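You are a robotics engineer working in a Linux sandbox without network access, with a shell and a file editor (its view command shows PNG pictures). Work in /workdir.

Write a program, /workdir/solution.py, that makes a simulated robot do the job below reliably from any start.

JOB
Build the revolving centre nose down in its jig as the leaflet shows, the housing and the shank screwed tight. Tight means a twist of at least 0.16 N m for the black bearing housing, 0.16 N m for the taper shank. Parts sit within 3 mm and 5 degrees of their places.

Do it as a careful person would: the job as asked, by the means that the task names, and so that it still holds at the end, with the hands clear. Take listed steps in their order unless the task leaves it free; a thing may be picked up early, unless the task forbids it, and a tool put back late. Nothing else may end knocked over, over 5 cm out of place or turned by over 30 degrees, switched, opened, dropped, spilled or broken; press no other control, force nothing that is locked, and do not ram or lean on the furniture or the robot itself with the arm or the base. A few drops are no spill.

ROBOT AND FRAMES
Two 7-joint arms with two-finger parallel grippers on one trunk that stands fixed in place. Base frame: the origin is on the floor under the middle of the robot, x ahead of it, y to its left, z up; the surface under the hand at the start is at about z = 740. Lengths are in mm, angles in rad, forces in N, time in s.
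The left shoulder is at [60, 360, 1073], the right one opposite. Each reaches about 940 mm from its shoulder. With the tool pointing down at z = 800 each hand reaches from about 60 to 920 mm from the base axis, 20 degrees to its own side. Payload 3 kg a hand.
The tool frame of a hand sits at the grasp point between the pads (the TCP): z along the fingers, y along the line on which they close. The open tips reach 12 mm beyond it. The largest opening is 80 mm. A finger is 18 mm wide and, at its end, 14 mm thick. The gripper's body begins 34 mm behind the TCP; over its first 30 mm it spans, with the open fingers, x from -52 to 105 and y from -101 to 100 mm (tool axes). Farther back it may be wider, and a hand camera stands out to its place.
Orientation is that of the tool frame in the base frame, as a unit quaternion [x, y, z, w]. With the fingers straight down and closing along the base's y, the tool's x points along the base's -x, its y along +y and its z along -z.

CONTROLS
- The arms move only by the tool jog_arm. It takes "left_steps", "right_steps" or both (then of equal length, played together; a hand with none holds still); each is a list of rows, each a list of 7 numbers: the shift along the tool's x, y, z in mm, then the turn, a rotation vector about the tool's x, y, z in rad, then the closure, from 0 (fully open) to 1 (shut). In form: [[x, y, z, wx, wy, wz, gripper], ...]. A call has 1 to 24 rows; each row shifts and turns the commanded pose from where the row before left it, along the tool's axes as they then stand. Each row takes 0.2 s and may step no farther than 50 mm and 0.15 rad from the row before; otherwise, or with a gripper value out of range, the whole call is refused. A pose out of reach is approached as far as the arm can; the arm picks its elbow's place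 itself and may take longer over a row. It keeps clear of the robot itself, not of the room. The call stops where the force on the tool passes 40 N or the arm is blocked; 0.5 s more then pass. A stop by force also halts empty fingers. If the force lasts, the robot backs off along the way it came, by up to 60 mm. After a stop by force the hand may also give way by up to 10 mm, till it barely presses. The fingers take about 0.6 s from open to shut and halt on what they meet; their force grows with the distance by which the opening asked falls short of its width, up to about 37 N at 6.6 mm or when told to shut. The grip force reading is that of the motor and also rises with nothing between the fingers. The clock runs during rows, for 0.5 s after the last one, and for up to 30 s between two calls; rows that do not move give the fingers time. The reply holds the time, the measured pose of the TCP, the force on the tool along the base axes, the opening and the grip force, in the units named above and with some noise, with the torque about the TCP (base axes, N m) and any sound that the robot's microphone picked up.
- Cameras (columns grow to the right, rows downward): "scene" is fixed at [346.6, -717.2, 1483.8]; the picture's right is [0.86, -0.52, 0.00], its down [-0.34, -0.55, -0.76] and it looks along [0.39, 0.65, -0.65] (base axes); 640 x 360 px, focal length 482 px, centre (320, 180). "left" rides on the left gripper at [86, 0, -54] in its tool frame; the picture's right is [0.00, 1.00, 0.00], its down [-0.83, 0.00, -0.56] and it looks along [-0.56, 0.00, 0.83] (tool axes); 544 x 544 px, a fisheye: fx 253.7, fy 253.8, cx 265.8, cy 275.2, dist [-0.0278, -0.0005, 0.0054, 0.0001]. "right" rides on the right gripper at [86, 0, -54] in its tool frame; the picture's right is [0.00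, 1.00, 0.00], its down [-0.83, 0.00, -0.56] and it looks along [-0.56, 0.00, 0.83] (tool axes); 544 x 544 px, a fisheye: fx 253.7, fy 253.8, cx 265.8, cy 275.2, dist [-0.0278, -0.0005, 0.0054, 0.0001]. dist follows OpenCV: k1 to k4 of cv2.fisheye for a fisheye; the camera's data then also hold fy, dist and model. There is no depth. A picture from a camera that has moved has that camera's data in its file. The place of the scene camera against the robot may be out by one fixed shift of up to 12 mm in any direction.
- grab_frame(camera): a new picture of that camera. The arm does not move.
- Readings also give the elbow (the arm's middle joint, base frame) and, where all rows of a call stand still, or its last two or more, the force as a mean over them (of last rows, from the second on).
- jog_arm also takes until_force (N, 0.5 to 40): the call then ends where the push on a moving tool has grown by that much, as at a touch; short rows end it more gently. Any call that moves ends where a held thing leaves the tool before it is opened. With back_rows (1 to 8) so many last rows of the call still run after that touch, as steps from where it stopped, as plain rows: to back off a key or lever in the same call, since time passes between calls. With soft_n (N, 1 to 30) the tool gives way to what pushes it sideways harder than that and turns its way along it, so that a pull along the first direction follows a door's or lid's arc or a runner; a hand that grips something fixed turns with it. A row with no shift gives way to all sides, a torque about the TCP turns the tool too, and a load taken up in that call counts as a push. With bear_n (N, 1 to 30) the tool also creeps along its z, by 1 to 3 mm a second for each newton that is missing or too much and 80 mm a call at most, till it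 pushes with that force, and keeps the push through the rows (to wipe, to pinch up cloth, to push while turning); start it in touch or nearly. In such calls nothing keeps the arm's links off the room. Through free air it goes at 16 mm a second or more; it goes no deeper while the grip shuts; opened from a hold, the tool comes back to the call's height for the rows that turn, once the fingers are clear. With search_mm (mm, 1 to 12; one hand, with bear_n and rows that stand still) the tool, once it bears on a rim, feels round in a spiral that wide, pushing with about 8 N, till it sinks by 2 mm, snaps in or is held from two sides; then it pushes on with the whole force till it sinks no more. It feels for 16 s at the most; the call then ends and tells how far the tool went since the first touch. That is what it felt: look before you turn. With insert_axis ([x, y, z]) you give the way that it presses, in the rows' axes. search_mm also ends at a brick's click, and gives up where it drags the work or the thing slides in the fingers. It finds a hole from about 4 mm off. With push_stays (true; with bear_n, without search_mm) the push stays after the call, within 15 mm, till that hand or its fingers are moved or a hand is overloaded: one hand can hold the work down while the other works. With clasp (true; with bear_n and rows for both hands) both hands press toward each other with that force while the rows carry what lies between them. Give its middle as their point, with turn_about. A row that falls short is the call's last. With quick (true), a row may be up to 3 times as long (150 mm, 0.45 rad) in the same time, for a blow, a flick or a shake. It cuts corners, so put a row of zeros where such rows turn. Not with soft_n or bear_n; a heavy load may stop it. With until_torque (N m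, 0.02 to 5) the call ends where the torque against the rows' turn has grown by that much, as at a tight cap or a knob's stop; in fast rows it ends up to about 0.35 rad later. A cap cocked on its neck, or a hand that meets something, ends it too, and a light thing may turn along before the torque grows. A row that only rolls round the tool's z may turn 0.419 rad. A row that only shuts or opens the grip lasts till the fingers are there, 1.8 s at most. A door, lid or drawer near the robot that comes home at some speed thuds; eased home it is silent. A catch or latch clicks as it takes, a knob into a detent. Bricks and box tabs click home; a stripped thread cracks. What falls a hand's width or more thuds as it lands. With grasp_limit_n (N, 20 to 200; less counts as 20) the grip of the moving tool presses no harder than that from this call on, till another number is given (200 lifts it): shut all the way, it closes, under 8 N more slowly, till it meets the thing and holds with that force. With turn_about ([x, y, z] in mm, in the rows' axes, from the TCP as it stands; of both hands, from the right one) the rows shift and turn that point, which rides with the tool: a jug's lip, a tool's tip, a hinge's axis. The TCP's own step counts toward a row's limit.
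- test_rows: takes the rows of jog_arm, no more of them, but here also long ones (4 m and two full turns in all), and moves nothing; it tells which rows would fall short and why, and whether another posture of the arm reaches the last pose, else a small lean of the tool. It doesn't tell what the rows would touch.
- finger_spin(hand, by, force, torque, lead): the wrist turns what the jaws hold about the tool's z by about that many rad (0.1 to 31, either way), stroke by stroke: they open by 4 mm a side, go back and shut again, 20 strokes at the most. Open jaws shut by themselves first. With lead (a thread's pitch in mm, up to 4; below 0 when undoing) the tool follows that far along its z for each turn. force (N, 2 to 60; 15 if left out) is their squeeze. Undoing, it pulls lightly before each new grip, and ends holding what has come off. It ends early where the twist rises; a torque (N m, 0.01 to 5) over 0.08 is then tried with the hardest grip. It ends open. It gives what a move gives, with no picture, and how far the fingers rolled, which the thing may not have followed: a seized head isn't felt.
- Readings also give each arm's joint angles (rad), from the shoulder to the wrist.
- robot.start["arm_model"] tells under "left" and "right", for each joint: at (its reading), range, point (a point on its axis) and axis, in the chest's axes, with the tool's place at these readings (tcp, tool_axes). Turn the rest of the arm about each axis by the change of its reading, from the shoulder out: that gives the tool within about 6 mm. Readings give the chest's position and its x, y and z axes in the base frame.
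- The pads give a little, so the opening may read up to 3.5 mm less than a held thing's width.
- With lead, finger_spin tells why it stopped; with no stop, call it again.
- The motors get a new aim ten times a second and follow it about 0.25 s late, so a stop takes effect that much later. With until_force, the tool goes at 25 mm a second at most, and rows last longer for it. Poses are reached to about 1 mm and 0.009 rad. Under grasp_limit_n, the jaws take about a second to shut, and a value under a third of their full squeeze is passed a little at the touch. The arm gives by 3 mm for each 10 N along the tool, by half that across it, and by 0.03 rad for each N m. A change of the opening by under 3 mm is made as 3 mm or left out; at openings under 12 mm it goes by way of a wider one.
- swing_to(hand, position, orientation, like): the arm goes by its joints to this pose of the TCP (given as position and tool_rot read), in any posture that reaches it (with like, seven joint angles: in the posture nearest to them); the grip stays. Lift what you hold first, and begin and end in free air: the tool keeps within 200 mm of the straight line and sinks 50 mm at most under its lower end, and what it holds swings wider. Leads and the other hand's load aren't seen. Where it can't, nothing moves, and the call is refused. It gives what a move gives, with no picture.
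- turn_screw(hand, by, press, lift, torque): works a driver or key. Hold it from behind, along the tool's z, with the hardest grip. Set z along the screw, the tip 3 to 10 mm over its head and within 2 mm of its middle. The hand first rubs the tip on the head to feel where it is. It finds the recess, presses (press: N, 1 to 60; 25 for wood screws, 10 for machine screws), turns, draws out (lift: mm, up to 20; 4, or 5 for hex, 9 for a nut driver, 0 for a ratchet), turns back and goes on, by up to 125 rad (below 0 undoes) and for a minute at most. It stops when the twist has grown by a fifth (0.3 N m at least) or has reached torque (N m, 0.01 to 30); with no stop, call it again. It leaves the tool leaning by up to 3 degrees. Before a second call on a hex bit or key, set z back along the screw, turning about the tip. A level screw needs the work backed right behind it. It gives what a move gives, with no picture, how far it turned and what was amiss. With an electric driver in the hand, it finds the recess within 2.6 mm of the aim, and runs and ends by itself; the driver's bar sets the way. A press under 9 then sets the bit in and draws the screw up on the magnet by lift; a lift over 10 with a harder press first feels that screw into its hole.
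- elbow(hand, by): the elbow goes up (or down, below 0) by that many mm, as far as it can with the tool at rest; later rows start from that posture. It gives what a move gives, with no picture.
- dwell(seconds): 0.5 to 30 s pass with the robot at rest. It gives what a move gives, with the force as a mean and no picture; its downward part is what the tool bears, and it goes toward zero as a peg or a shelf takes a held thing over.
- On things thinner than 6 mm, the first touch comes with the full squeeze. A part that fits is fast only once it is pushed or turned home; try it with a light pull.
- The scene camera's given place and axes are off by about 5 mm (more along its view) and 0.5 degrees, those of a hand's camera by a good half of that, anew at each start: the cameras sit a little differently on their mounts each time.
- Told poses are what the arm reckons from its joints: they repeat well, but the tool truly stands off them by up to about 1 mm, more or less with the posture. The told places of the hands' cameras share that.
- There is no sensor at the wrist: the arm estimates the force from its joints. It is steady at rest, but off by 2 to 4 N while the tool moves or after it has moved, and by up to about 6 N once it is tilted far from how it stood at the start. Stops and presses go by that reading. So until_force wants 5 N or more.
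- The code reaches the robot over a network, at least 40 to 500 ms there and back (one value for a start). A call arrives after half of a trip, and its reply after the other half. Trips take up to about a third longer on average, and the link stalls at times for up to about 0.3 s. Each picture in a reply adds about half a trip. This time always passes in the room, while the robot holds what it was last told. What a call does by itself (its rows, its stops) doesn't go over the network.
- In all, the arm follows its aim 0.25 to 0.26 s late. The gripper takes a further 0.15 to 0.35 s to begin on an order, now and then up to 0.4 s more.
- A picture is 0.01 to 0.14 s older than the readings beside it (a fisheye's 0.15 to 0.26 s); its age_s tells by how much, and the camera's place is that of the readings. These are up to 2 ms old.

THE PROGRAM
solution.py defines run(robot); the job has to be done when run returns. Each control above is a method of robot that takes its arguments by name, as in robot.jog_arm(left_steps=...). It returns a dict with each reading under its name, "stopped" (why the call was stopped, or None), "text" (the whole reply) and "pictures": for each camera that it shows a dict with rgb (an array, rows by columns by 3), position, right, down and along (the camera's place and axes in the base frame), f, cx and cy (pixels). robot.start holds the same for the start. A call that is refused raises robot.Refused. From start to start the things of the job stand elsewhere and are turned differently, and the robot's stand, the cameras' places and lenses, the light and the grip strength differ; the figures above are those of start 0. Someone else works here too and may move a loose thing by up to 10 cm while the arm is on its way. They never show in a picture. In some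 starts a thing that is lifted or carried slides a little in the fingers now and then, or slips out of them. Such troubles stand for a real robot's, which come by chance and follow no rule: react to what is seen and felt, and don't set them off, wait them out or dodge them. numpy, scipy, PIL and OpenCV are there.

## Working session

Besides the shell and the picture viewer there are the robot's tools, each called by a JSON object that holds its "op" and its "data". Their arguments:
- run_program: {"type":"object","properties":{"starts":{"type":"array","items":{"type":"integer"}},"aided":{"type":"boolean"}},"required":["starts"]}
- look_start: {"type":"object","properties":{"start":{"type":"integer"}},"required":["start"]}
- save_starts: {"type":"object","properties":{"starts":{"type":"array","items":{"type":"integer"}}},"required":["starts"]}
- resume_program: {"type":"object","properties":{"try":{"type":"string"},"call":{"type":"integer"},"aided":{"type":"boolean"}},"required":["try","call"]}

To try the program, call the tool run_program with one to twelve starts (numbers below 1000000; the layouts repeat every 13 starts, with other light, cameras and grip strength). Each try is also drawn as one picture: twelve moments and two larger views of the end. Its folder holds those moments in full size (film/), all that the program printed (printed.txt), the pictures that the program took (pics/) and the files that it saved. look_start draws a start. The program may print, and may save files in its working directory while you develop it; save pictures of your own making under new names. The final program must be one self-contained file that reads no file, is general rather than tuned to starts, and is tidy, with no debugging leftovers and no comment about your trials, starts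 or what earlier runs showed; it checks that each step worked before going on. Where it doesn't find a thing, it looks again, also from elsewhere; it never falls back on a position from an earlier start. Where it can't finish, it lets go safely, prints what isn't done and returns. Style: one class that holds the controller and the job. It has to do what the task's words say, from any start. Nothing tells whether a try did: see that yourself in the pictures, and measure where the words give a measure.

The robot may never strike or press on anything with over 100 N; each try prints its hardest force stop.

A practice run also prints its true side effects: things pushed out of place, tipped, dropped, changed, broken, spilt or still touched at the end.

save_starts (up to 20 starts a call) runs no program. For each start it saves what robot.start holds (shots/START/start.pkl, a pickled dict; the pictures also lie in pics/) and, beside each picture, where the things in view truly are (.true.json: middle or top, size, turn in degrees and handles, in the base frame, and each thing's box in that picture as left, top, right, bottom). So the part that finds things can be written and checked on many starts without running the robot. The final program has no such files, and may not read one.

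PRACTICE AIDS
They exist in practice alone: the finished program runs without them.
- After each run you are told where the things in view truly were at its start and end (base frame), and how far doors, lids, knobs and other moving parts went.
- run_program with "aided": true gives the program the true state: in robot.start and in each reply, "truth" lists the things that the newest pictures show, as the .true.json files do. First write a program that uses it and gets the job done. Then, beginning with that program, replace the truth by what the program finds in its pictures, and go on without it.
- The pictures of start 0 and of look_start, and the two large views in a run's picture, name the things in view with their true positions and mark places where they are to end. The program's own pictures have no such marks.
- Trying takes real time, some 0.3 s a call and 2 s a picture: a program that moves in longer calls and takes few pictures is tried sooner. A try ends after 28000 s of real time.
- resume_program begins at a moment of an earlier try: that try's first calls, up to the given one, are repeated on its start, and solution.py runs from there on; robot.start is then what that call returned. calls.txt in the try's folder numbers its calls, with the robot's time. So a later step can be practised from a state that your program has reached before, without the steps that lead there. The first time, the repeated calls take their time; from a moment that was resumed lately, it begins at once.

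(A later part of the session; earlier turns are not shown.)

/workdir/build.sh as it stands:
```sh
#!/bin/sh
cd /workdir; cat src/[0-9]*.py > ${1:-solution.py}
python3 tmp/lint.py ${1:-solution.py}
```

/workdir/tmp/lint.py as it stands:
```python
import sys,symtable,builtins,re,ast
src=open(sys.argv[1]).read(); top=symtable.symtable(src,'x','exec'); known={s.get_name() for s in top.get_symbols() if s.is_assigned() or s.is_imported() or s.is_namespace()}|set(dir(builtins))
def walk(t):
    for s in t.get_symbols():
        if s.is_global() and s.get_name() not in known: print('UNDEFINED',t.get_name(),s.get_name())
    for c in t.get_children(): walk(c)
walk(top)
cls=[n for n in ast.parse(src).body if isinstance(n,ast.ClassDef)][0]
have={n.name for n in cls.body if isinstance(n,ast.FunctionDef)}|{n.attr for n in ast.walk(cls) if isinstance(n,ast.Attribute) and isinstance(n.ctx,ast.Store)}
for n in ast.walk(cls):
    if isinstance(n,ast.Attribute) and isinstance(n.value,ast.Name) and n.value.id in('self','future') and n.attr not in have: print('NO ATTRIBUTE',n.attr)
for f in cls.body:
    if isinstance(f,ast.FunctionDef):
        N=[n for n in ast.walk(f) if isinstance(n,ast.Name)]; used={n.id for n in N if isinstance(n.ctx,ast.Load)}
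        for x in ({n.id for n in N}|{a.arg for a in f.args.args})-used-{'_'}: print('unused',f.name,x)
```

{"op": "run_program", "data": {"starts": [21,28,29,30,31,32,33,38], "aided": true}}

```text
start 21: the program ran to its end; ended at 832 s after 317 calls; force stops 0; side effects: none; picture: runs/025_start21/film.png
truly, at the start (base frame, mm): bronze nose ring middle [675.0, -81.0, 751.0], turned -76.0 degrees; pointed spindle middle [640.0, 27.0, 756.0], turned -93.0 degrees; large ball bearing middle [676.0, 167.0, 745.0], turned 40.0 degrees; bronze spacer middle [630.0, 234.0, 745.0], turned 96.0 degrees; black thrust washer middle [805.0, 290.0, 762.0], turned -90.0 degrees; ball cage middle [805.0, 220.0, 762.0], turned -90.0 degrees; black thrust washer middle [805.0, 150.0, 762.0], turned -90.0 degrees; small ball bearing middle [915.0, 349.0, 744.0], turned 127.0 degrees; black bearing housing middle [882.0, -336.0, 764.0], turned 22.0 degrees; taper shank middle [644.0, -212.0, 751.0], turned -83.0 degrees
truly, at the end (base frame, mm): bronze nose ring middle [770.0, -10.0, 787.0], turned -91.0 degrees; pointed spindle middle [770.0, -10.0, 799.0], turned 170.0 degrees; large ball bearing middle [770.0, -10.0, 807.0], turned 30.0 degrees; black thrust washer middle [770.0, -10.0, 834.0], turned -109.0 degrees; ball cage middle [770.0, -10.0, 829.0], turned -100.0 degrees; black thrust washer middle [770.0, -10.0, 825.0], turned -100.0 degrees; small ball bearing middle [770.0, -10.0, 840.0], turned 127.0 degrees; black bearing housing middle [770.0, -10.0, 826.0], turned -54.0 degrees; taper shank middle [770.0, -10.0, 894.0], turned -55.0 degrees
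the centre is built; the housing and the shank are tight
done 10 calls 317 real 1143s

start 28: the program ran to its end; ended at 1174 s after 348 calls; force stops 0; side effects: none; picture: runs/025_start28/film.png
truly, at the start (base frame, mm): bronze nose ring middle [848.0, 385.0, 751.0], turned -170.0 degrees; pointed spindle middle [644.0, -8.0, 756.0], turned 74.0 degrees; large ball bearing middle [717.0, 394.0, 745.0], turned 30.0 degrees; bronze spacer middle [747.0, 119.0, 745.0], turned -85.0 degrees; black thrust washer middle [805.0, 290.0, 762.0], turned -90.0 degrees; ball cage middle [800.0, 199.0, 756.0], turned -84.0 degrees; black thrust washer middle [805.0, 150.0, 762.0], turned -90.0 degrees; small ball bearing middle [864.0, 241.0, 744.0], turned 98.0 degrees; black bearing housing middle [645.0, -138.0, 764.0], turned -108.0 degrees; taper shank middle [856.0, -126.0, 751.0], turned 111.0 degrees
truly, at the end (base frame, mm): bronze nose ring middle [770.0, -10.0, 787.0], turned 89.0 degrees; pointed spindle middle [770.0, -11.0, 799.0], turned 167.0 degrees; large ball bearing middle [770.0, -11.0, 807.0], turned -16.0 degrees; bronze spacer middle [770.0, -10.0, 818.0], turned -110.0 degrees; black thrust washer middle [770.0, -11.0, 834.0], turned -124.0 degrees; ball cage middle [770.0, -11.0, 829.0], turned 11.0 degrees; black thrust washer middle [770.0, -11.0, 825.0], turned -115.0 degrees; small ball bearing middle [770.0, -11.0, 840.0], turned 84.0 degrees; black bearing housing middle [770.0, -10.0, 826.0], turned -63.0 degrees; taper shank middle [770.0, -10.0, 894.0], turned -56.0 degrees
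the centre is built; the housing and the shank are tight
done 10 calls 348 real 1841s

start 29: the program ran to its end; ended at 923 s after 311 calls; force stops 0; side effects: none; picture: runs/025_start29/film.png
truly, at the start (base frame, mm): bronze nose ring middle [643.0, -187.0, 751.0], turned 134.0 degrees; pointed spindle middle [810.0, -163.0, 756.0], turned -70.0 degrees; large ball bearing middle [668.0, -71.0, 745.0], turned -63.0 degrees; bronze spacer middle [692.0, 199.0, 745.0], turned 166.0 degrees; black thrust washer middle [805.0, 290.0, 762.0], turned -90.0 degrees; ball cage middle [805.0, 220.0, 762.0], turned -90.0 degrees; black thrust washer middle [805.0, 150.0, 762.0], turned -90.0 degrees; small ball bearing middle [629.0, 52.0, 744.0], turned 15.0 degrees; black bearing housing middle [700.0, -281.0, 764.0], turned 78.0 degrees; taper shank middle [851.0, -319.0, 751.0], turned 13.0 degrees
truly, at the end (base frame, mm): bronze nose ring middle [770.0, -10.0, 787.0], turned 89.0 degrees; pointed spindle middle [770.0, -10.0, 799.0], turned 139.0 degrees; large ball bearing middle [770.0, -10.0, 807.0], turned -67.0 degrees; bronze spacer middle [770.0, -10.0, 818.0], turned 151.0 degrees; black thrust washer middle [770.0, -10.0, 834.0], turned -115.0 degrees; ball cage middle [770.0, -10.0, 829.0], turned -105.0 degrees; black thrust washer middle [770.0, -10.0, 825.0], turned -106.0 degrees; small ball bearing middle [770.0, -10.0, 840.0], turned 0.0 degrees; black bearing housing middle [770.0, -10.0, 826.0], turned -78.0 degrees; taper shank middle [770.0, -10.0, 894.0], turned -89.0 degrees
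the centre is built; the housing and the shank are tight
done 10 calls 311 real 1285s

start 30: the program ran to its end; ended at 953 s after 315 calls; force stops 1, the hardest at 40 N; side effects: none; picture: runs/025_start30/film.png
truly, at the start (base frame, mm): bronze nose ring middle [739.0, -255.0, 751.0], turned 164.0 degrees; pointed spindle middle [708.0, -209.0, 756.0], turned 79.0 degrees; large ball bearing middle [827.0, -242.0, 745.0], turned -158.0 degrees; bronze spacer middle [724.0, 104.0, 745.0], turned 1.0 degrees; black thrust washer middle [805.0, 190.0, 762.0], turned -90.0 degrees; ball cage middle [805.0, 120.0, 762.0], turned -90.0 degrees; black thrust washer middle [805.0, 50.0, 762.0], turned -90.0 degrees; small ball bearing middle [894.0, -178.0, 744.0], turned -30.0 degrees; black bearing housing middle [641.0, 3.0, 764.0], turned 111.0 degrees; taper shank middle [708.0, -511.0, 751.0], turned -167.0 degrees
truly, at the end (base frame, mm): bronze nose ring middle [770.0, -111.0, 787.0], turned -92.0 degrees; pointed spindle middle [770.0, -111.0, 799.0], turned -135.0 degrees; large ball bearing middle [770.0, -110.0, 807.0], turned -143.0 degrees; bronze spacer middle [770.0, -111.0, 818.0], turned -56.0 degrees; black thrust washer middle [770.0, -111.0, 825.0], turned -146.0 degrees; ball cage middle [770.0, -111.0, 829.0], turned -137.0 degrees; black thrust washer middle [770.0, -111.0, 834.0], turned -118.0 degrees; small ball bearing middle [770.0, -110.0, 840.0], turned -66.0 degrees; black bearing housing middle [770.0, -111.0, 826.0], turned -106.0 degrees; taper shank middle [770.0, -111.0, 894.0], turned -86.0 degrees
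the centre is built; the housing and the shank are tight
done 10 calls 315 real 1438s

start 31: the program ran to its end; ended at 962 s after 357 calls; force stops 0; side effects: none; picture: runs/025_start31/film.png
truly, at the start (base frame, mm): bronze nose ring middle [625.0, -64.0, 751.0], turned 101.0 degrees; pointed spindle middle [829.0, -250.0, 756.0], turned 127.0 degrees; large ball bearing middle [639.0, 39.0, 745.0], turned 12.0 degrees; bronze spacer middle [666.0, -240.0, 745.0], turned -23.0 degrees; black thrust washer middle [805.0, 140.0, 762.0], turned -90.0 degrees; ball cage middle [809.0, 89.0, 757.0], turned -93.0 degrees; black thrust washer middle [805.0, 0.0, 762.0], turned -90.0 degrees; small ball bearing middle [790.0, 235.0, 744.0], turned -151.0 degrees; black bearing housing middle [873.0, -19.0, 764.0], turned -43.0 degrees; taper shank middle [656.0, -417.0, 751.0], turned 70.0 degrees
truly, at the end (base frame, mm): bronze nose ring middle [770.0, -160.0, 787.0], turned 88.0 degrees; pointed spindle middle [770.0, -160.0, 799.0], turned -176.0 degrees; large ball bearing middle [770.0, -160.0, 807.0], turned 3.0 degrees; bronze spacer middle [770.0, -160.0, 818.0], turned -12.0 degrees; black thrust washer middle [770.0, -160.0, 825.0], turned -119.0 degrees; ball cage middle [770.0, -160.0, 829.0], turned 171.0 degrees; black thrust washer middle [770.0, -160.0, 834.0], turned -144.0 degrees; small ball bearing middle [770.0, -160.0, 840.0], turned 117.0 degrees; black bearing housing middle [770.0, -160.0, 826.0], turned 30.0 degrees; taper shank middle [770.0, -160.0, 894.0], turned -108.0 degrees
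the centre is built; the housing and the shank are tight
done 10 calls 357 real 1420s

start 32: the program ran to its end; ended at 889 s after 303 calls; force stops 0; side effects: none; picture: runs/025_start32/film.png
truly, at the start (base frame, mm): bronze nose ring middle [615.0, 76.0, 751.0], turned 88.0 degrees; pointed spindle middle [707.0, -249.0, 756.0], turned 62.0 degrees; large ball bearing middle [731.0, 103.0, 745.0], turned 2.0 degrees; bronze spacer middle [881.0, -145.0, 745.0], turned 103.0 degrees; black thrust washer middle [805.0, 140.0, 762.0], turned -90.0 degrees; ball cage middle [805.0, 50.0, 757.0], turned -84.0 degrees; black thrust washer middle [805.0, 0.0, 762.0], turned -90.0 degrees; small ball bearing middle [637.0, -115.0, 744.0], turned -28.0 degrees; black bearing housing middle [595.0, -223.0, 764.0], turned -108.0 degrees; taper shank middle [810.0, -308.0, 751.0], turned 117.0 degrees
truly, at the end (base frame, mm): bronze nose ring middle [770.0, -160.0, 787.0], turned 88.0 degrees; pointed spindle middle [770.0, -160.0, 799.0], turned -175.0 degrees; large ball bearing middle [770.0, -160.0, 807.0], turned -64.0 degrees; bronze spacer middle [770.0, -160.0, 818.0], turned 47.0 degrees; black thrust washer middle [770.0, -160.0, 825.0], turned -135.0 degrees; ball cage middle [770.0, -160.0, 829.0], turned -60.0 degrees; black thrust washer middle [770.0, -160.0, 834.0], turned -156.0 degrees; black bearing housing middle [770.0, -160.0, 826.0], turned -70.0 degrees; taper shank middle [770.0, -160.0, 894.0], turned -91.0 degrees
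the centre is built; the housing and the shank are tight
done 10 calls 303 real 1228s

start 33: the program ran to its end; ended at 948 s after 313 calls; force stops 0; side effects: none; picture: runs/025_start33/film.png
truly, at the start (base frame, mm): bronze nose ring middle [847.0, -253.0, 751.0], turned 152.0 degrees; pointed spindle middle [688.0, -231.0, 756.0], turned -26.0 degrees; large ball bearing middle [709.0, 206.0, 745.0], turned 147.0 degrees; bronze spacer middle [865.0, 94.0, 745.0], turned -145.0 degrees; black thrust washer middle [805.0, 140.0, 762.0], turned -90.0 degrees; ball cage middle [809.0, 94.0, 750.0], turned -90.0 degrees; black thrust washer middle [805.0, 0.0, 762.0], turned -90.0 degrees; small ball bearing middle [654.0, -108.0, 744.0], turned 177.0 degrees; black bearing housing middle [673.0, -341.0, 764.0], turned 114.0 degrees; taper shank middle [854.0, -574.0, 751.0], turned -10.0 degrees
truly, at the end (base frame, mm): bronze nose ring middle [770.0, -160.0, 787.0], turned -92.0 degrees; pointed spindle middle [770.0, -160.0, 799.0], turned 40.0 degrees; large ball bearing middle [770.0, -160.0, 807.0], turned 69.0 degrees; black thrust washer middle [770.0, -160.0, 834.0], turned -127.0 degrees; ball cage middle [770.0, -160.0, 829.0], turned -170.0 degrees; black thrust washer middle [770.0, -160.0, 825.0], turned -147.0 degrees; small ball bearing middle [770.0, -160.0, 840.0], turned 143.0 degrees; black bearing housing middle [770.0, -160.0, 826.0], turned -71.0 degrees; taper shank middle [770.0, -160.0, 894.0], turned -131.0 degrees
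the centre is built; the housing and the shank are tight
done 10 calls 313 real 1459s

start 38: the program ran to its end; ended at 813 s after 306 calls; force stops 2, the hardest at 40 N; side effects: none; picture: runs/025_start38/film.png
truly, at the start (base frame, mm): bronze nose ring middle [635.0, 145.0, 751.0], turned 71.0 degrees; pointed spindle middle [636.0, -337.0, 756.0], turned 120.0 degrees; large ball bearing middle [710.0, -69.0, 745.0], turned 113.0 degrees; bronze spacer middle [748.0, 127.0, 745.0], turned -136.0 degrees; black thrust washer middle [805.0, 90.0, 762.0], turned -90.0 degrees; ball cage middle [805.0, 20.0, 762.0], turned -90.0 degrees; black thrust washer middle [805.0, -50.0, 762.0], turned -90.0 degrees; small ball bearing middle [828.0, -130.0, 744.0], turned -100.0 degrees; black bearing housing middle [936.0, -214.0, 764.0], turned 122.0 degrees; taper shank middle [802.0, -344.0, 751.0], turned 16.0 degrees
truly, at the end (base frame, mm): bronze nose ring middle [770.0, -210.0, 787.0], turned 88.0 degrees; pointed spindle middle [770.0, -210.0, 799.0], turned 154.0 degrees; large ball bearing middle [770.0, -210.0, 807.0], turned 100.0 degrees; bronze spacer middle [770.0, -211.0, 818.0], turned 150.0 degrees; black thrust washer middle [770.0, -210.0, 834.0], turned -174.0 degrees; ball cage middle [770.0, -211.0, 829.0], turned -153.0 degrees; black thrust washer middle [770.0, -211.0, 825.0], turned -144.0 degrees; small ball bearing middle [770.0, -210.0, 840.0], turned -93.0 degrees; black bearing housing middle [770.0, -210.0, 826.0], turned -35.0 degrees; taper shank middle [770.0, -210.0, 894.0], turned -125.0 degrees
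the centre is built; the housing and the shank are tight
done 10 calls 306 real 1282s
```

```bash
cd /workdir && ./build.sh && wc solution.py && head -50 solution.py
```

```text
 1537 10151 86805 solution.py
"""Builds the revolving centre nose down in its jig, as the leaflet shows."""

from collections import Counter
from copy import copy
from itertools import chain, islice, product, takewhile
from types import SimpleNamespace

import cv2
import numpy as np
from numpy.linalg import inv, norm
from scipy.ndimage import median_filter
from scipy.spatial.transform import Rotation

BENCH = 740.0
X, Y, Z = np.eye(3)
DOWN = np.diag([-1.0, 1.0, -1.0])
HANDS = ("right", "left")
OPEN = 80.0
SQUARE = 999.0
SIGHT_STEPS = np.r_[0.6, 1.2, np.arange(2, 30, 2.0), np.arange(30, 110, 4.0)]
MAP_STEP = 2.0
MAP = np.stack(np.meshgrid(np.arange(540, 1080, MAP_STEP), np.arange(-820, 620, MAP_STEP), BENCH + 10,
                           indexing="ij"), -1)[:, :, 0]

# A shape is a list of solids round its z axis. "wall" and "bore" are (height, radius) profiles, "marks" are
# visible circles, "flats" cut the solid to these half widths (a wall of radius SQUARE makes it a box).
SHAPES = {
    "pads": [dict(wall=[(-4.8, SQUARE), (10.2, SQUARE)], flats=(8.6, 4.65), at=(-0.4, y)) for y in (-44.85, 44.85)],
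    "leaflet": [dict(wall=[(0, SQUARE), (292, SQUARE)], flats=(2, 215))],
    "jig": [dict(wall=[(0, SQUARE), (6.5, SQUARE)], flats=(40, 61.5)),
            dict(wall=[(6.5, 36.6), (35.7, 36.6)], bore=[(35.7, 13.4)]),
            *[dict(wall=[(35.7, SQUARE), (40.7, SQUARE)], flats=(3.7, 14.8), at=(x, 0)) for x in (-29.3, 29.3)],
            *[dict(wall=[(6.5, 4.9), (11, 4.9)], at=(0, y)) for y in (-52, 52)]],
    "block": [dict(wall=[(0, SQUARE), (52, SQUARE)], flats=(26, 26), at=(0, 39), bore=[(52, 13.5)]),
              dict(wall=[(0, SQUARE), (16, SQUARE)], flats=(26, 39), at=(0, -26)),
              dict(wall=[(15.9, 6.5), (16, 6.5)], at=(0, -39))],
    "rack": [dict(wall=[(0, SQUARE), (8, SQUARE)], flats=(22, 100)),
             *[dict(wall=[(8, 10), (20, 10), (20, 7.3), (22, 7.3)], at=(0, y)) for y in (-70, 0, 70)]],
    "nose ring": [dict(wall=[(0, 29), (14, 29), (14, 20), (22, 20)], flats=(25, 30), bore=[(0, 13.3), (22, 13.3)])],
    "spindle": [dict(wall=[(0, 0), (22.3, 12.9), (48, 12.9), (48, 15.7), (52, 15.7), (52, 7.2), (98, 7.2)])],
    "large bearing": [dict(wall=[(0, 17.5), (11, 17.5)], bore=[(0, 7.8), (11, 7.8)], marks=[(11, 10.3), (11, 14.9)])],
    "spacer": [dict(wall=[(0, 11.5), (10, 11.5)], bore=[(0, 7.8), (10, 7.8)])],
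    "washer": [dict(wall=[(0, 13.7), (3.5, 13.7)], bore=[(0, 7.7), (3.5, 7.7)])],
    "cage": [dict(wall=[(0, 14), (4.5, 14)], bore=[(0, 7.8), (4.5, 7.8)])],
    "small bearing": [dict(wall=[(0, 14), (9, 14)], bore=[(0, 7.8), (9, 7.8)], marks=[(9, 10), (9, 12)])],
    "housing": [dict(wall=[(0, 25), (31, 25), (35, 19), (71, 19)], bore=[(0, 21), (58, 14.5), (58, 5.5), (71, 5.5)])],
    "shank": [dict(wall=[(0, 5.8), (10, 5.8), (10, 11.9), (85, 10)])],
    "stud": [dict(wall=[(0, 5.8), (10, 5.8)])],
}
TONES = {"jig": "green", "block": "warm", "rack": "warm", "nose ring": "warm", "spindle": "steel",
```

{"op": "run_program", "data": {"starts": [100,101,102,103,104,105,106,107,108,109,110,111]}}

```text
start 100: the program ran to its end; ended at 1298 s after 407 calls; force stops 1, the hardest at 40 N; side effects: none; picture: runs/026_start100/film.png
truly, at the start (base frame, mm): bronze nose ring middle [633.0, 77.0, 751.0], turned -28.0 degrees; pointed spindle middle [876.0, -353.0, 756.0], turned -153.0 degrees; large ball bearing middle [837.0, -55.0, 745.0], turned -65.0 degrees; bronze spacer middle [714.0, 359.0, 745.0], turned 121.0 degrees; black thrust washer middle [805.0, 290.0, 762.0], turned -90.0 degrees; ball cage middle [803.0, 219.0, 762.0], turned -88.0 degrees; black thrust washer middle [805.0, 150.0, 762.0], turned -90.0 degrees; small ball bearing middle [633.0, -64.0, 744.0], turned 117.0 degrees; black bearing housing middle [791.0, -140.0, 764.0], turned 89.0 degrees; taper shank middle [602.0, -241.0, 751.0], turned 46.0 degrees
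truly, at the end (base frame, mm): bronze nose ring middle [770.0, -10.0, 787.0], turned -92.0 degrees; black bearing housing middle [770.0, -10.0, 826.0], turned -54.0 degrees; taper shank middle [770.0, -10.0, 894.0], turned 102.0 degrees
trouble: the shank is not in its place
the centre is built; the housing and the shank are tight

start 101: the program ran to its end; ended at 980 s after 331 calls; force stops 0; side effects: none; picture: runs/026_start101/film.png
truly, at the start (base frame, mm): bronze nose ring middle [828.0, -230.0, 751.0], turned 84.0 degrees; pointed spindle middle [884.0, -107.0, 756.0], turned 57.0 degrees; large ball bearing middle [604.0, -122.0, 745.0], turned -53.0 degrees; bronze spacer middle [710.0, 254.0, 745.0], turned 177.0 degrees; black thrust washer middle [805.0, 190.0, 762.0], turned -90.0 degrees; ball cage middle [803.0, 144.0, 750.0], turned -95.0 degrees; black thrust washer middle [805.0, 50.0, 762.0], turned -90.0 degrees; small ball bearing middle [746.0, 22.0, 744.0], turned 59.0 degrees; black bearing housing middle [674.0, 108.0, 764.0], turned 104.0 degrees; taper shank middle [880.0, -346.0, 751.0], turned -25.0 degrees
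truly, at the end (base frame, mm): bronze nose ring middle [770.0, -110.0, 787.0], turned 89.0 degrees; pointed spindle middle [770.0, -110.0, 799.0], turned 165.0 degrees; large ball bearing middle [770.0, -110.0, 807.0], turned -67.0 degrees; bronze spacer middle [770.0, -110.0, 818.0], turned 73.0 degrees; black thrust washer middle [770.0, -110.0, 834.0], turned -154.0 degrees; ball cage middle [770.0, -110.0, 829.0], turned -179.0 degrees; black thrust washer middle [770.0, -110.0, 825.0], turned -123.0 degrees; small ball bearing middle [770.0, -110.0, 840.0], turned 35.0 degrees; black bearing housing middle [770.0, -110.0, 826.0], turned 47.0 degrees; taper shank middle [770.0, -110.0, 894.0], turned -84.0 degrees
the centre is built; the housing and the shank are tight

start 102: the program ran to its end; ended at 856 s after 311 calls; force stops 0; side effects: none; picture: runs/026_start102/film.png
truly, at the start (base frame, mm): bronze nose ring middle [629.0, -171.0, 751.0], turned 68.0 degrees; pointed spindle middle [653.0, -543.0, 756.0], turned 107.0 degrees; large ball bearing middle [728.0, 153.0, 745.0], turned -9.0 degrees; bronze spacer middle [589.0, 49.0, 745.0], turned -94.0 degrees; black thrust washer middle [805.0, 190.0, 762.0], turned -90.0 degrees; ball cage middle [804.0, 144.0, 750.0], turned -92.0 degrees; black thrust washer middle [805.0, 50.0, 762.0], turned -90.0 degrees; small ball bearing middle [873.0, 82.0, 744.0], turned 55.0 degrees; black bearing housing middle [891.0, -293.0, 764.0], turned 81.0 degrees; taper shank middle [585.0, -370.0, 751.0], turned -104.0 degrees
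truly, at the end (base frame, mm): bronze nose ring middle [770.0, -110.0, 787.0], turned 89.0 degrees; pointed spindle middle [770.0, -110.0, 799.0], turned -163.0 degrees; large ball bearing middle [770.0, -110.0, 807.0], turned -72.0 degrees; black thrust washer middle [770.0, -110.0, 825.0], turned -144.0 degrees; ball cage middle [770.0, -110.0, 829.0], turned -157.0 degrees; black thrust washer middle [770.0, -110.0, 834.0], turned -114.0 degrees; small ball bearing middle [770.0, -110.0, 840.0], turned 54.0 degrees; black bearing housing middle [770.0, -110.0, 826.0], turned -42.0 degrees; taper shank middle [770.0, -110.0, 894.0], turned -82.0 degrees
the centre is built; the housing and the shank are tight

start 103: the program ran to its end; ended at 871 s after 344 calls; force stops 0; side effects: none; picture: runs/026_start103/film.png
truly, at the start (base frame, mm): bronze nose ring middle [635.0, 145.0, 751.0], turned 71.0 degrees; pointed spindle middle [635.0, -337.0, 756.0], turned 120.0 degrees; large ball bearing middle [710.0, -70.0, 745.0], turned 113.0 degrees; bronze spacer middle [748.0, 127.0, 745.0], turned -136.0 degrees; black thrust washer middle [805.0, 90.0, 762.0], turned -90.0 degrees; ball cage middle [805.0, 20.0, 762.0], turned -90.0 degrees; black thrust washer middle [805.0, -50.0, 762.0], turned -90.0 degrees; small ball bearing middle [828.0, -130.0, 744.0], turned -100.0 degrees; black bearing housing middle [936.0, -214.0, 764.0], turned 122.0 degrees; taper shank middle [802.0, -344.0, 751.0], turned 16.0 degrees
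truly, at the end (base frame, mm): bronze nose ring middle [770.0, -210.0, 787.0], turned 89.0 degrees; pointed spindle middle [770.0, -210.0, 799.0], turned 148.0 degrees; large ball bearing middle [770.0, -211.0, 807.0], turned 96.0 degrees; bronze spacer middle [770.0, -210.0, 818.0], turned 146.0 degrees; black thrust washer middle [770.0, -210.0, 834.0], turned -179.0 degrees; ball cage middle [770.0, -210.0, 829.0], turned -158.0 degrees; black thrust washer middle [770.0, -210.0, 825.0], turned -149.0 degrees; small ball bearing middle [770.0, -210.0, 840.0], turned -97.0 degrees; black bearing housing middle [770.0, -210.0, 826.0], turned -34.0 degrees; taper shank middle [770.0, -210.0, 894.0], turned -98.0 degrees
trouble: the nose ring has slipped out of the fingers
the centre is built; the housing and the shank are tight

start 104: the program ran to its end; ended at 1198 s after 498 calls; force stops 0; side effects: none; picture: runs/026_start104/film.png
truly, at the start (base frame, mm): bronze nose ring middle [605.0, 270.0, 751.0], turned -101.0 degrees; pointed spindle middle [860.0, -156.0, 756.0], turned -170.0 degrees; large ball bearing middle [852.0, -56.0, 745.0], turned 168.0 degrees; bronze spacer middle [738.0, 92.0, 745.0], turned 121.0 degrees; black thrust washer middle [805.0, 190.0, 762.0], turned -90.0 degrees; ball cage middle [811.0, 94.0, 750.0], turned -86.0 degrees; black thrust washer middle [805.0, 50.0, 762.0], turned -90.0 degrees; small ball bearing middle [840.0, 291.0, 744.0], turned -153.0 degrees; black bearing housing middle [778.0, -275.0, 764.0], turned -147.0 degrees; taper shank middle [840.0, -412.0, 751.0], turned 62.0 degrees; leaflet middle [1046.0, -234.0, 873.0], turned -72.0 degrees
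truly, at the end (base frame, mm): bronze nose ring middle [770.0, -110.0, 787.0], turned -91.0 degrees; black bearing housing middle [770.0, -110.0, 826.0], turned -79.0 degrees; taper shank middle [770.0, -110.0, 894.0], turned 143.0 degrees
trouble: the fingers did not close on the spacer
trouble: the shank did not come up with the hand
the centre is built; the housing and the shank are tight

start 105: the program ran to its end; ended at 945 s after 317 calls; force stops 0; side effects: none; picture: runs/026_start105/film.png
truly, at the start (base frame, mm): bronze nose ring middle [594.0, -56.0, 751.0], turned 144.0 degrees; pointed spindle middle [686.0, -127.0, 756.0], turned 6.0 degrees; large ball bearing middle [655.0, 88.0, 745.0], turned 24.0 degrees; bronze spacer middle [748.0, 26.0, 745.0], turned -59.0 degrees; black thrust washer middle [805.0, 190.0, 762.0], turned -90.0 degrees; ball cage middle [805.0, 120.0, 762.0], turned -90.0 degrees; black thrust washer middle [805.0, 50.0, 762.0], turned -90.0 degrees; small ball bearing middle [907.0, 167.0, 744.0], turned 36.0 degrees; black bearing housing middle [871.0, -88.0, 764.0], turned 122.0 degrees; taper shank middle [648.0, -196.0, 751.0], turned -101.0 degrees
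truly, at the end (base frame, mm): bronze nose ring middle [770.0, -111.0, 787.0], turned 88.0 degrees; pointed spindle middle [770.0, -111.0, 799.0], turned -150.0 degrees; large ball bearing middle [770.0, -111.0, 807.0], turned 4.0 degrees; black thrust washer middle [770.0, -111.0, 825.0], turned -148.0 degrees; ball cage middle [770.0, -110.0, 829.0], turned -142.0 degrees; black thrust washer middle [770.0, -110.0, 834.0], turned -116.0 degrees; small ball bearing middle [770.0, -111.0, 840.0], turned 21.0 degrees; black bearing housing middle [770.0, -111.0, 826.0], turned -63.0 degrees; taper shank middle [770.0, -111.0, 894.0], turned -72.0 degrees
the centre is built; the housing and the shank are tight

start 106: the program ran to its end; ended at 1043 s after 358 calls; force stops 0; side effects: none; picture: runs/026_start106/film.png
truly, at the start (base frame, mm): bronze nose ring middle [848.0, 385.0, 751.0], turned -170.0 degrees; pointed spindle middle [644.0, -8.0, 756.0], turned 74.0 degrees; large ball bearing middle [717.0, 394.0, 745.0], turned 30.0 degrees; bronze spacer middle [747.0, 119.0, 745.0], turned -85.0 degrees; black thrust washer middle [805.0, 290.0, 762.0], turned -90.0 degrees; ball cage middle [800.0, 199.0, 756.0], turned -84.0 degrees; black thrust washer middle [805.0, 150.0, 762.0], turned -90.0 degrees; small ball bearing middle [864.0, 241.0, 744.0], turned 98.0 degrees; black bearing housing middle [645.0, -138.0, 764.0], turned -108.0 degrees; taper shank middle [856.0, -126.0, 751.0], turned 111.0 degrees
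truly, at the end (base frame, mm): bronze nose ring middle [770.0, -10.0, 787.0], turned 88.0 degrees; pointed spindle middle [770.0, -10.0, 799.0], turned -173.0 degrees; large ball bearing middle [770.0, -10.0, 807.0], turned 4.0 degrees; black thrust washer middle [770.0, -10.0, 825.0], turned -105.0 degrees; ball cage middle [770.0, -10.0, 829.0], turned 30.0 degrees; black thrust washer middle [770.0, -10.0, 834.0], turned -96.0 degrees; small ball bearing middle [770.0, -10.0, 840.0], turned 86.0 degrees; black bearing housing middle [770.0, -10.0, 826.0], turned -64.0 degrees; taper shank middle [770.0, -10.0, 894.0], turned -58.0 degrees
trouble: the nose ring is not where it was seen
the centre is built; the housing and the shank are tight

start 107: the program ran to its end; ended at 903 s after 328 calls; force stops 1, the hardest at 40 N; side effects: none; picture: runs/026_start107/film.png
truly, at the start (base frame, mm): bronze nose ring middle [643.0, -187.0, 751.0], turned 134.0 degrees; pointed spindle middle [810.0, -163.0, 756.0], turned -70.0 degrees; large ball bearing middle [668.0, -71.0, 745.0], turned -63.0 degrees; bronze spacer middle [692.0, 199.0, 745.0], turned 166.0 degrees; black thrust washer middle [805.0, 290.0, 762.0], turned -90.0 degrees; ball cage middle [805.0, 220.0, 762.0], turned -90.0 degrees; black thrust washer middle [805.0, 150.0, 762.0], turned -90.0 degrees; small ball bearing middle [629.0, 52.0, 744.0], turned 15.0 degrees; black bearing housing middle [700.0, -281.0, 764.0], turned 78.0 degrees; taper shank middle [851.0, -319.0, 751.0], turned 13.0 degrees
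truly, at the end (base frame, mm): bronze nose ring middle [770.0, -11.0, 787.0], turned 88.0 degrees; pointed spindle middle [770.0, -11.0, 799.0], turned 145.0 degrees; large ball bearing middle [770.0, -11.0, 807.0], turned -59.0 degrees; bronze spacer middle [770.0, -11.0, 818.0], turned 159.0 degrees; black thrust washer middle [770.0, -11.0, 834.0], turned -107.0 degrees; ball cage middle [770.0, -11.0, 829.0], turned -96.0 degrees; black thrust washer middle [770.0, -11.0, 825.0], turned -95.0 degrees; small ball bearing middle [770.0, -11.0, 840.0], turned -1.0 degrees; black bearing housing middle [770.0, -11.0, 826.0], turned -50.0 degrees; taper shank middle [770.0, -11.0, 894.0], turned -58.0 degrees
the centre is built; the housing and the shank are tight

start 108: the program ran to its end; ended at 1083 s after 406 calls; force stops 0; side effects: none; picture: runs/026_start108/film.png
truly, at the start (base frame, mm): bronze nose ring middle [739.0, -255.0, 751.0], turned 164.0 degrees; pointed spindle middle [708.0, -209.0, 756.0], turned 79.0 degrees; large ball bearing middle [827.0, -242.0, 745.0], turned -158.0 degrees; bronze spacer middle [724.0, 104.0, 745.0], turned 1.0 degrees; black thrust washer middle [805.0, 190.0, 762.0], turned -90.0 degrees; ball cage middle [805.0, 120.0, 762.0], turned -90.0 degrees; black thrust washer middle [805.0, 50.0, 762.0], turned -90.0 degrees; small ball bearing middle [894.0, -178.0, 744.0], turned -30.0 degrees; black bearing housing middle [641.0, 3.0, 764.0], turned 111.0 degrees; taper shank middle [708.0, -511.0, 751.0], turned -167.0 degrees
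truly, at the end (base frame, mm): bronze nose ring middle [770.0, -110.0, 787.0], turned -91.0 degrees; pointed spindle middle [770.0, -110.0, 799.0], turned 168.0 degrees; large ball bearing middle [770.0, -110.0, 807.0], turned -136.0 degrees; bronze spacer middle [770.0, -110.0, 818.0], turned -30.0 degrees; black thrust washer middle [770.0, -110.0, 834.0], turned -141.0 degrees; ball cage middle [770.0, -110.0, 829.0], turned -131.0 degrees; black thrust washer middle [770.0, -110.0, 825.0], turned -111.0 degrees; small ball bearing middle [770.0, -110.0, 840.0], turned -60.0 degrees; black bearing housing middle [770.0, -110.0, 826.0], turned -102.0 degrees; taper shank middle [770.0, -110.0, 894.0], turned -92.0 degrees
trouble: the spindle has slipped out of the fingers
trouble: the large bearing did not come up with the hand
trouble: the large bearing is not where it was seen
the centre is built; the housing and the shank are tight

start 109: the program ran to its end; ended at 1050 s after 369 calls; force stops 0; side effects: none; picture: runs/026_start109/film.png
truly, at the start (base frame, mm): bronze nose ring middle [625.0, -64.0, 751.0], turned 101.0 degrees; pointed spindle middle [829.0, -251.0, 756.0], turned 127.0 degrees; large ball bearing middle [639.0, 39.0, 745.0], turned 12.0 degrees; bronze spacer middle [666.0, -240.0, 745.0], turned -23.0 degrees; black thrust washer middle [805.0, 140.0, 762.0], turned -90.0 degrees; ball cage middle [809.0, 89.0, 757.0], turned -93.0 degrees; black thrust washer middle [805.0, 0.0, 762.0], turned -90.0 degrees; small ball bearing middle [790.0, 235.0, 744.0], turned -151.0 degrees; black bearing housing middle [873.0, -19.0, 764.0], turned -43.0 degrees; taper shank middle [656.0, -417.0, 751.0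], turned 70.0 degrees
truly, at the end (base frame, mm): bronze nose ring middle [770.0, -160.0, 787.0], turned 88.0 degrees; black bearing housing middle [770.0, -160.0, 826.0], turned -129.0 degrees; taper shank middle [770.0, -160.0, 894.0], turned -97.0 degrees
trouble: the fingers did not close on the spacer
the centre is built; the housing and the shank are tight

start 110: the program ran to its end; ended at 1099 s after 360 calls; force stops 0; side effects: none; picture: runs/026_start110/film.png
truly, at the start (base frame, mm): bronze nose ring middle [615.0, 76.0, 751.0], turned 88.0 degrees; pointed spindle middle [707.0, -249.0, 756.0], turned 62.0 degrees; large ball bearing middle [731.0, 103.0, 745.0], turned 2.0 degrees; bronze spacer middle [881.0, -145.0, 745.0], turned 103.0 degrees; black thrust washer middle [805.0, 140.0, 762.0], turned -90.0 degrees; ball cage middle [805.0, 50.0, 757.0], turned -84.0 degrees; black thrust washer middle [805.0, 0.0, 762.0], turned -90.0 degrees; small ball bearing middle [637.0, -115.0, 744.0], turned -28.0 degrees; black bearing housing middle [595.0, -223.0, 764.0], turned -108.0 degrees; taper shank middle [810.0, -308.0, 751.0], turned 117.0 degrees
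truly, at the end (base frame, mm): bronze nose ring middle [770.0, -160.0, 787.0], turned 88.0 degrees; pointed spindle middle [770.0, -160.0, 799.0], turned -152.0 degrees; large ball bearing middle [770.0, -160.0, 807.0], turned -51.0 degrees; bronze spacer middle [770.0, -160.0, 818.0], turned 58.0 degrees; black thrust washer middle [770.0, -160.0, 834.0], turned -129.0 degrees; ball cage middle [770.0, -160.0, 829.0], turned -54.0 degrees; black thrust washer middle [770.0, -160.0, 825.0], turned -145.0 degrees; small ball bearing middle [770.0, -160.0, 840.0], turned -59.0 degrees; black bearing housing middle [770.0, -160.0, 826.0], turned -71.0 degrees; taper shank middle [770.0, -160.0, 894.0], turned -77.0 degrees
trouble: the fingers did not close on the small bearing
trouble: the small bearing did not come up with the hand
the centre is built; the housing and the shank are tight

start 111: the program ran to its end; ended at 889 s after 307 calls; force stops 0; side effects: none; picture: runs/026_start111/film.png
truly, at the start (base frame, mm): bronze nose ring middle [847.0, -253.0, 751.0], turned 152.0 degrees; pointed spindle middle [688.0, -231.0, 756.0], turned -26.0 degrees; large ball bearing middle [709.0, 206.0, 745.0], turned 147.0 degrees; bronze spacer middle [865.0, 94.0, 745.0], turned -145.0 degrees; black thrust washer middle [805.0, 140.0, 762.0], turned -90.0 degrees; ball cage middle [809.0, 94.0, 750.0], turned -90.0 degrees; black thrust washer middle [805.0, 0.0, 762.0], turned -90.0 degrees; small ball bearing middle [654.0, -108.0, 744.0], turned 177.0 degrees; black bearing housing middle [673.0, -341.0, 764.0], turned 114.0 degrees; taper shank middle [854.0, -574.0, 751.0], turned -10.0 degrees
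truly, at the end (base frame, mm): bronze nose ring middle [770.0, -160.0, 787.0], turned -91.0 degrees; pointed spindle middle [770.0, -160.0, 799.0], turned 35.0 degrees; large ball bearing middle [770.0, -160.0, 807.0], turned 61.0 degrees; black thrust washer middle [770.0, -160.0, 825.0], turned -136.0 degrees; ball cage middle [770.0, -160.0, 829.0], turned -177.0 degrees; black thrust washer middle [770.0, -160.0, 834.0], turned -156.0 degrees; small ball bearing middle [770.0, -160.0, 840.0], turned 140.0 degrees; black bearing housing middle [770.0, -160.0, 826.0], turned -70.0 degrees; taper shank middle [770.0, -160.0, 894.0], turned -124.0 degrees
the centre is built; the housing and the shank are tight
```

View /workdir/runs/026_start100/film.png

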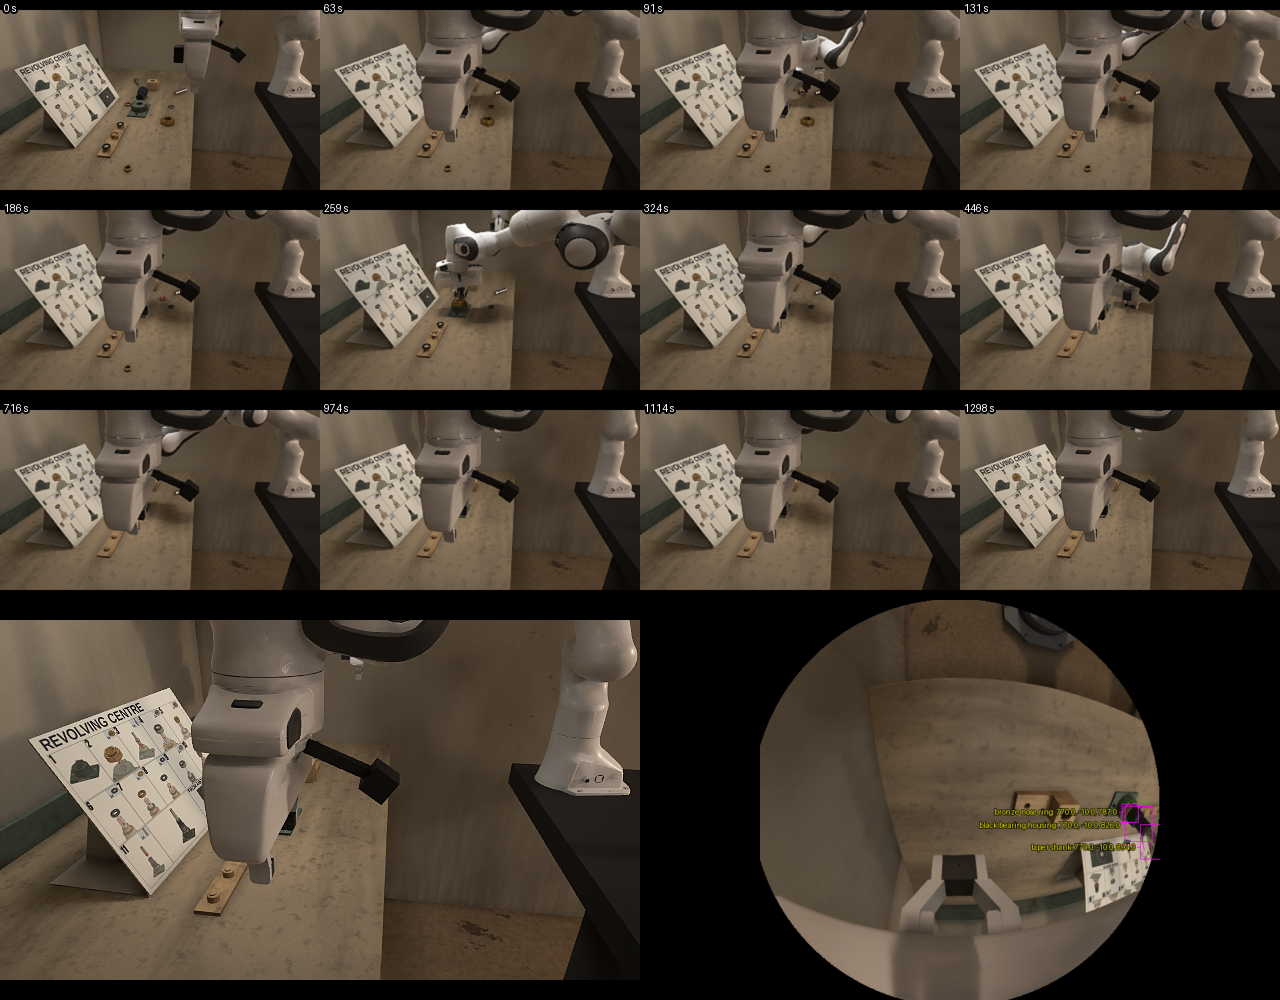

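```bash
cd /workdir && ls runs/026_start100 runs/026_start100/film && ls runs/026_start100/pics | wc -l && cat runs/026_start100/printed.txt && tail -130 runs/026_start100/calls.txt | cut -c1-200
```

```text
runs/026_start100:
calls.txt
film
film.png
pics
printed.txt
solution.py

runs/026_start100/film:
00_0s.png
01_63s.png
02_91s.png
03_131s.png
04_186s.png
05_259s.png
06_324s.png
07_446s.png
08_716s.png
09_974s.png
10_1114s.png
11_1298s.png
142
trouble: the shank is not in its place
the centre is built; the housing and the shank are tight
278 778.0 s jog_arm
279 779.7 s jog_arm
280 781.5 s jog_arm
281 785.3 s jog_arm
282 785.7 s grab_frame
283 788.1 s jog_arm
284 788.6 s grab_frame
285 790.1 s test_rows
286 791.9 s jog_arm
287 794.9 s jog_arm
288 796.6 s jog_arm
289 798.6 s jog_arm
290 803.7 s jog_arm
291 804.1 s grab_frame
292 805.7 s jog_arm
293 807.4 s jog_arm
294 809.0 s jog_arm
295 826.6 s jog_arm
296 828.2 s jog_arm
297 848.9 s finger_spin
298 850.0 s jog_arm
299 851.4 s jog_arm
300 854.5 s jog_arm
301 855.9 s jog_arm
302 858.3 s finger_spin
303 859.5 s jog_arm
304 860.8 s jog_arm
305 863.8 s jog_arm
306 865.2 s jog_arm
307 867.6 s finger_spin
308 868.8 s jog_arm
309 870.2 s jog_arm
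310 873.3 s jog_arm
311 874.7 s jog_arm
312 877.1 s finger_spin
313 878.9 s jog_arm
314 880.2 s jog_arm
315 883.4 s jog_arm
316 884.8 s jog_arm
317 887.3 s finger_spin
318 888.5 s jog_arm
319 889.8 s jog_arm
320 893.8 s jog_arm
321 895.2 s jog_arm
322 897.0 s jog_arm
323 898.8 s jog_arm
324 902.4 s jog_arm
325 905.6 s jog_arm
326 907.0 s jog_arm
327 908.9 s jog_arm
328 913.8 s jog_arm
329 914.2 s grab_frame
330 917.1 s jog_arm
331 917.5 s grab_frame
332 920.2 s jog_arm
333 920.6 s grab_frame
334 923.5 s jog_arm
335 923.9 s grab_frame
336 926.0 s jog_arm
337 930.2 s jog_arm
338 933.0 s jog_arm
339 933.4 s grab_frame
340 936.1 s jog_arm
341 936.5 s grab_frame
342 939.3 s jog_arm
343 939.8 s grab_frame
344 974.2 s jog_arm
345 979.0 s jog_arm
346 979.4 s grab_frame
347 981.7 s jog_arm
348 982.1 s grab_frame
349 991.6 s jog_arm
350 992.1 s grab_frame
351 994.5 s jog_arm
352 995.0 s grab_frame
353 1000.9 s test_rows
354 1003.9 s jog_arm
355 1007.0 s jog_arm
356 1008.8 s jog_arm
357 1010.3 s jog_arm
358 1015.4 s jog_arm
359 1015.9 s grab_frame
360 1017.6 s jog_arm
361 1020.1 s jog_arm
362 1021.8 s jog_arm
363 1023.6 s jog_arm
364 1027.5 s jog_arm
365 1028.0 s grab_frame
366 1030.2 s jog_arm
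367 1030.7 s grab_frame
368 1032.2 s test_rows
369 1034.0 s jog_arm
370 1036.9 s jog_arm
371 1038.7 s jog_arm
372 1040.5 s jog_arm
373 1045.5 s jog_arm
374 1046.0 s grab_frame
375 1047.8 s jog_arm
376 1049.9 s jog_arm
377 1051.5 s jog_arm
378 1113.6 s finger_spin
379 1115.4 s jog_arm
380 1116.7 s jog_arm
381 1120.3 s jog_arm
382 1122.1 s jog_arm
383 1180.1 s finger_spin
384 1181.8 s jog_arm
385 1183.6 s jog_arm
386 1185.8 s jog_arm
387 1187.5 s jog_arm
388 1188.7 s jog_arm
389 1190.5 s jog_arm
390 1195.5 s jog_arm
391 1197.5 s jog_arm
392 1266.0 s finger_spin
393 1267.8 s jog_arm
394 1269.6 s jog_arm
395 1271.0 s jog_arm
396 1272.7 s jog_arm
397 1274.5 s jog_arm
398 1276.2 s jog_arm
399 1278.8 s jog_arm
400 1280.4 s jog_arm
401 1282.3 s jog_arm
402 1283.9 s jog_arm
403 1286.2 s jog_arm
404 1289.5 s jog_arm
405 1290.8 s jog_arm
406 1295.7 s jog_arm
407 1297.4 s jog_arm
```

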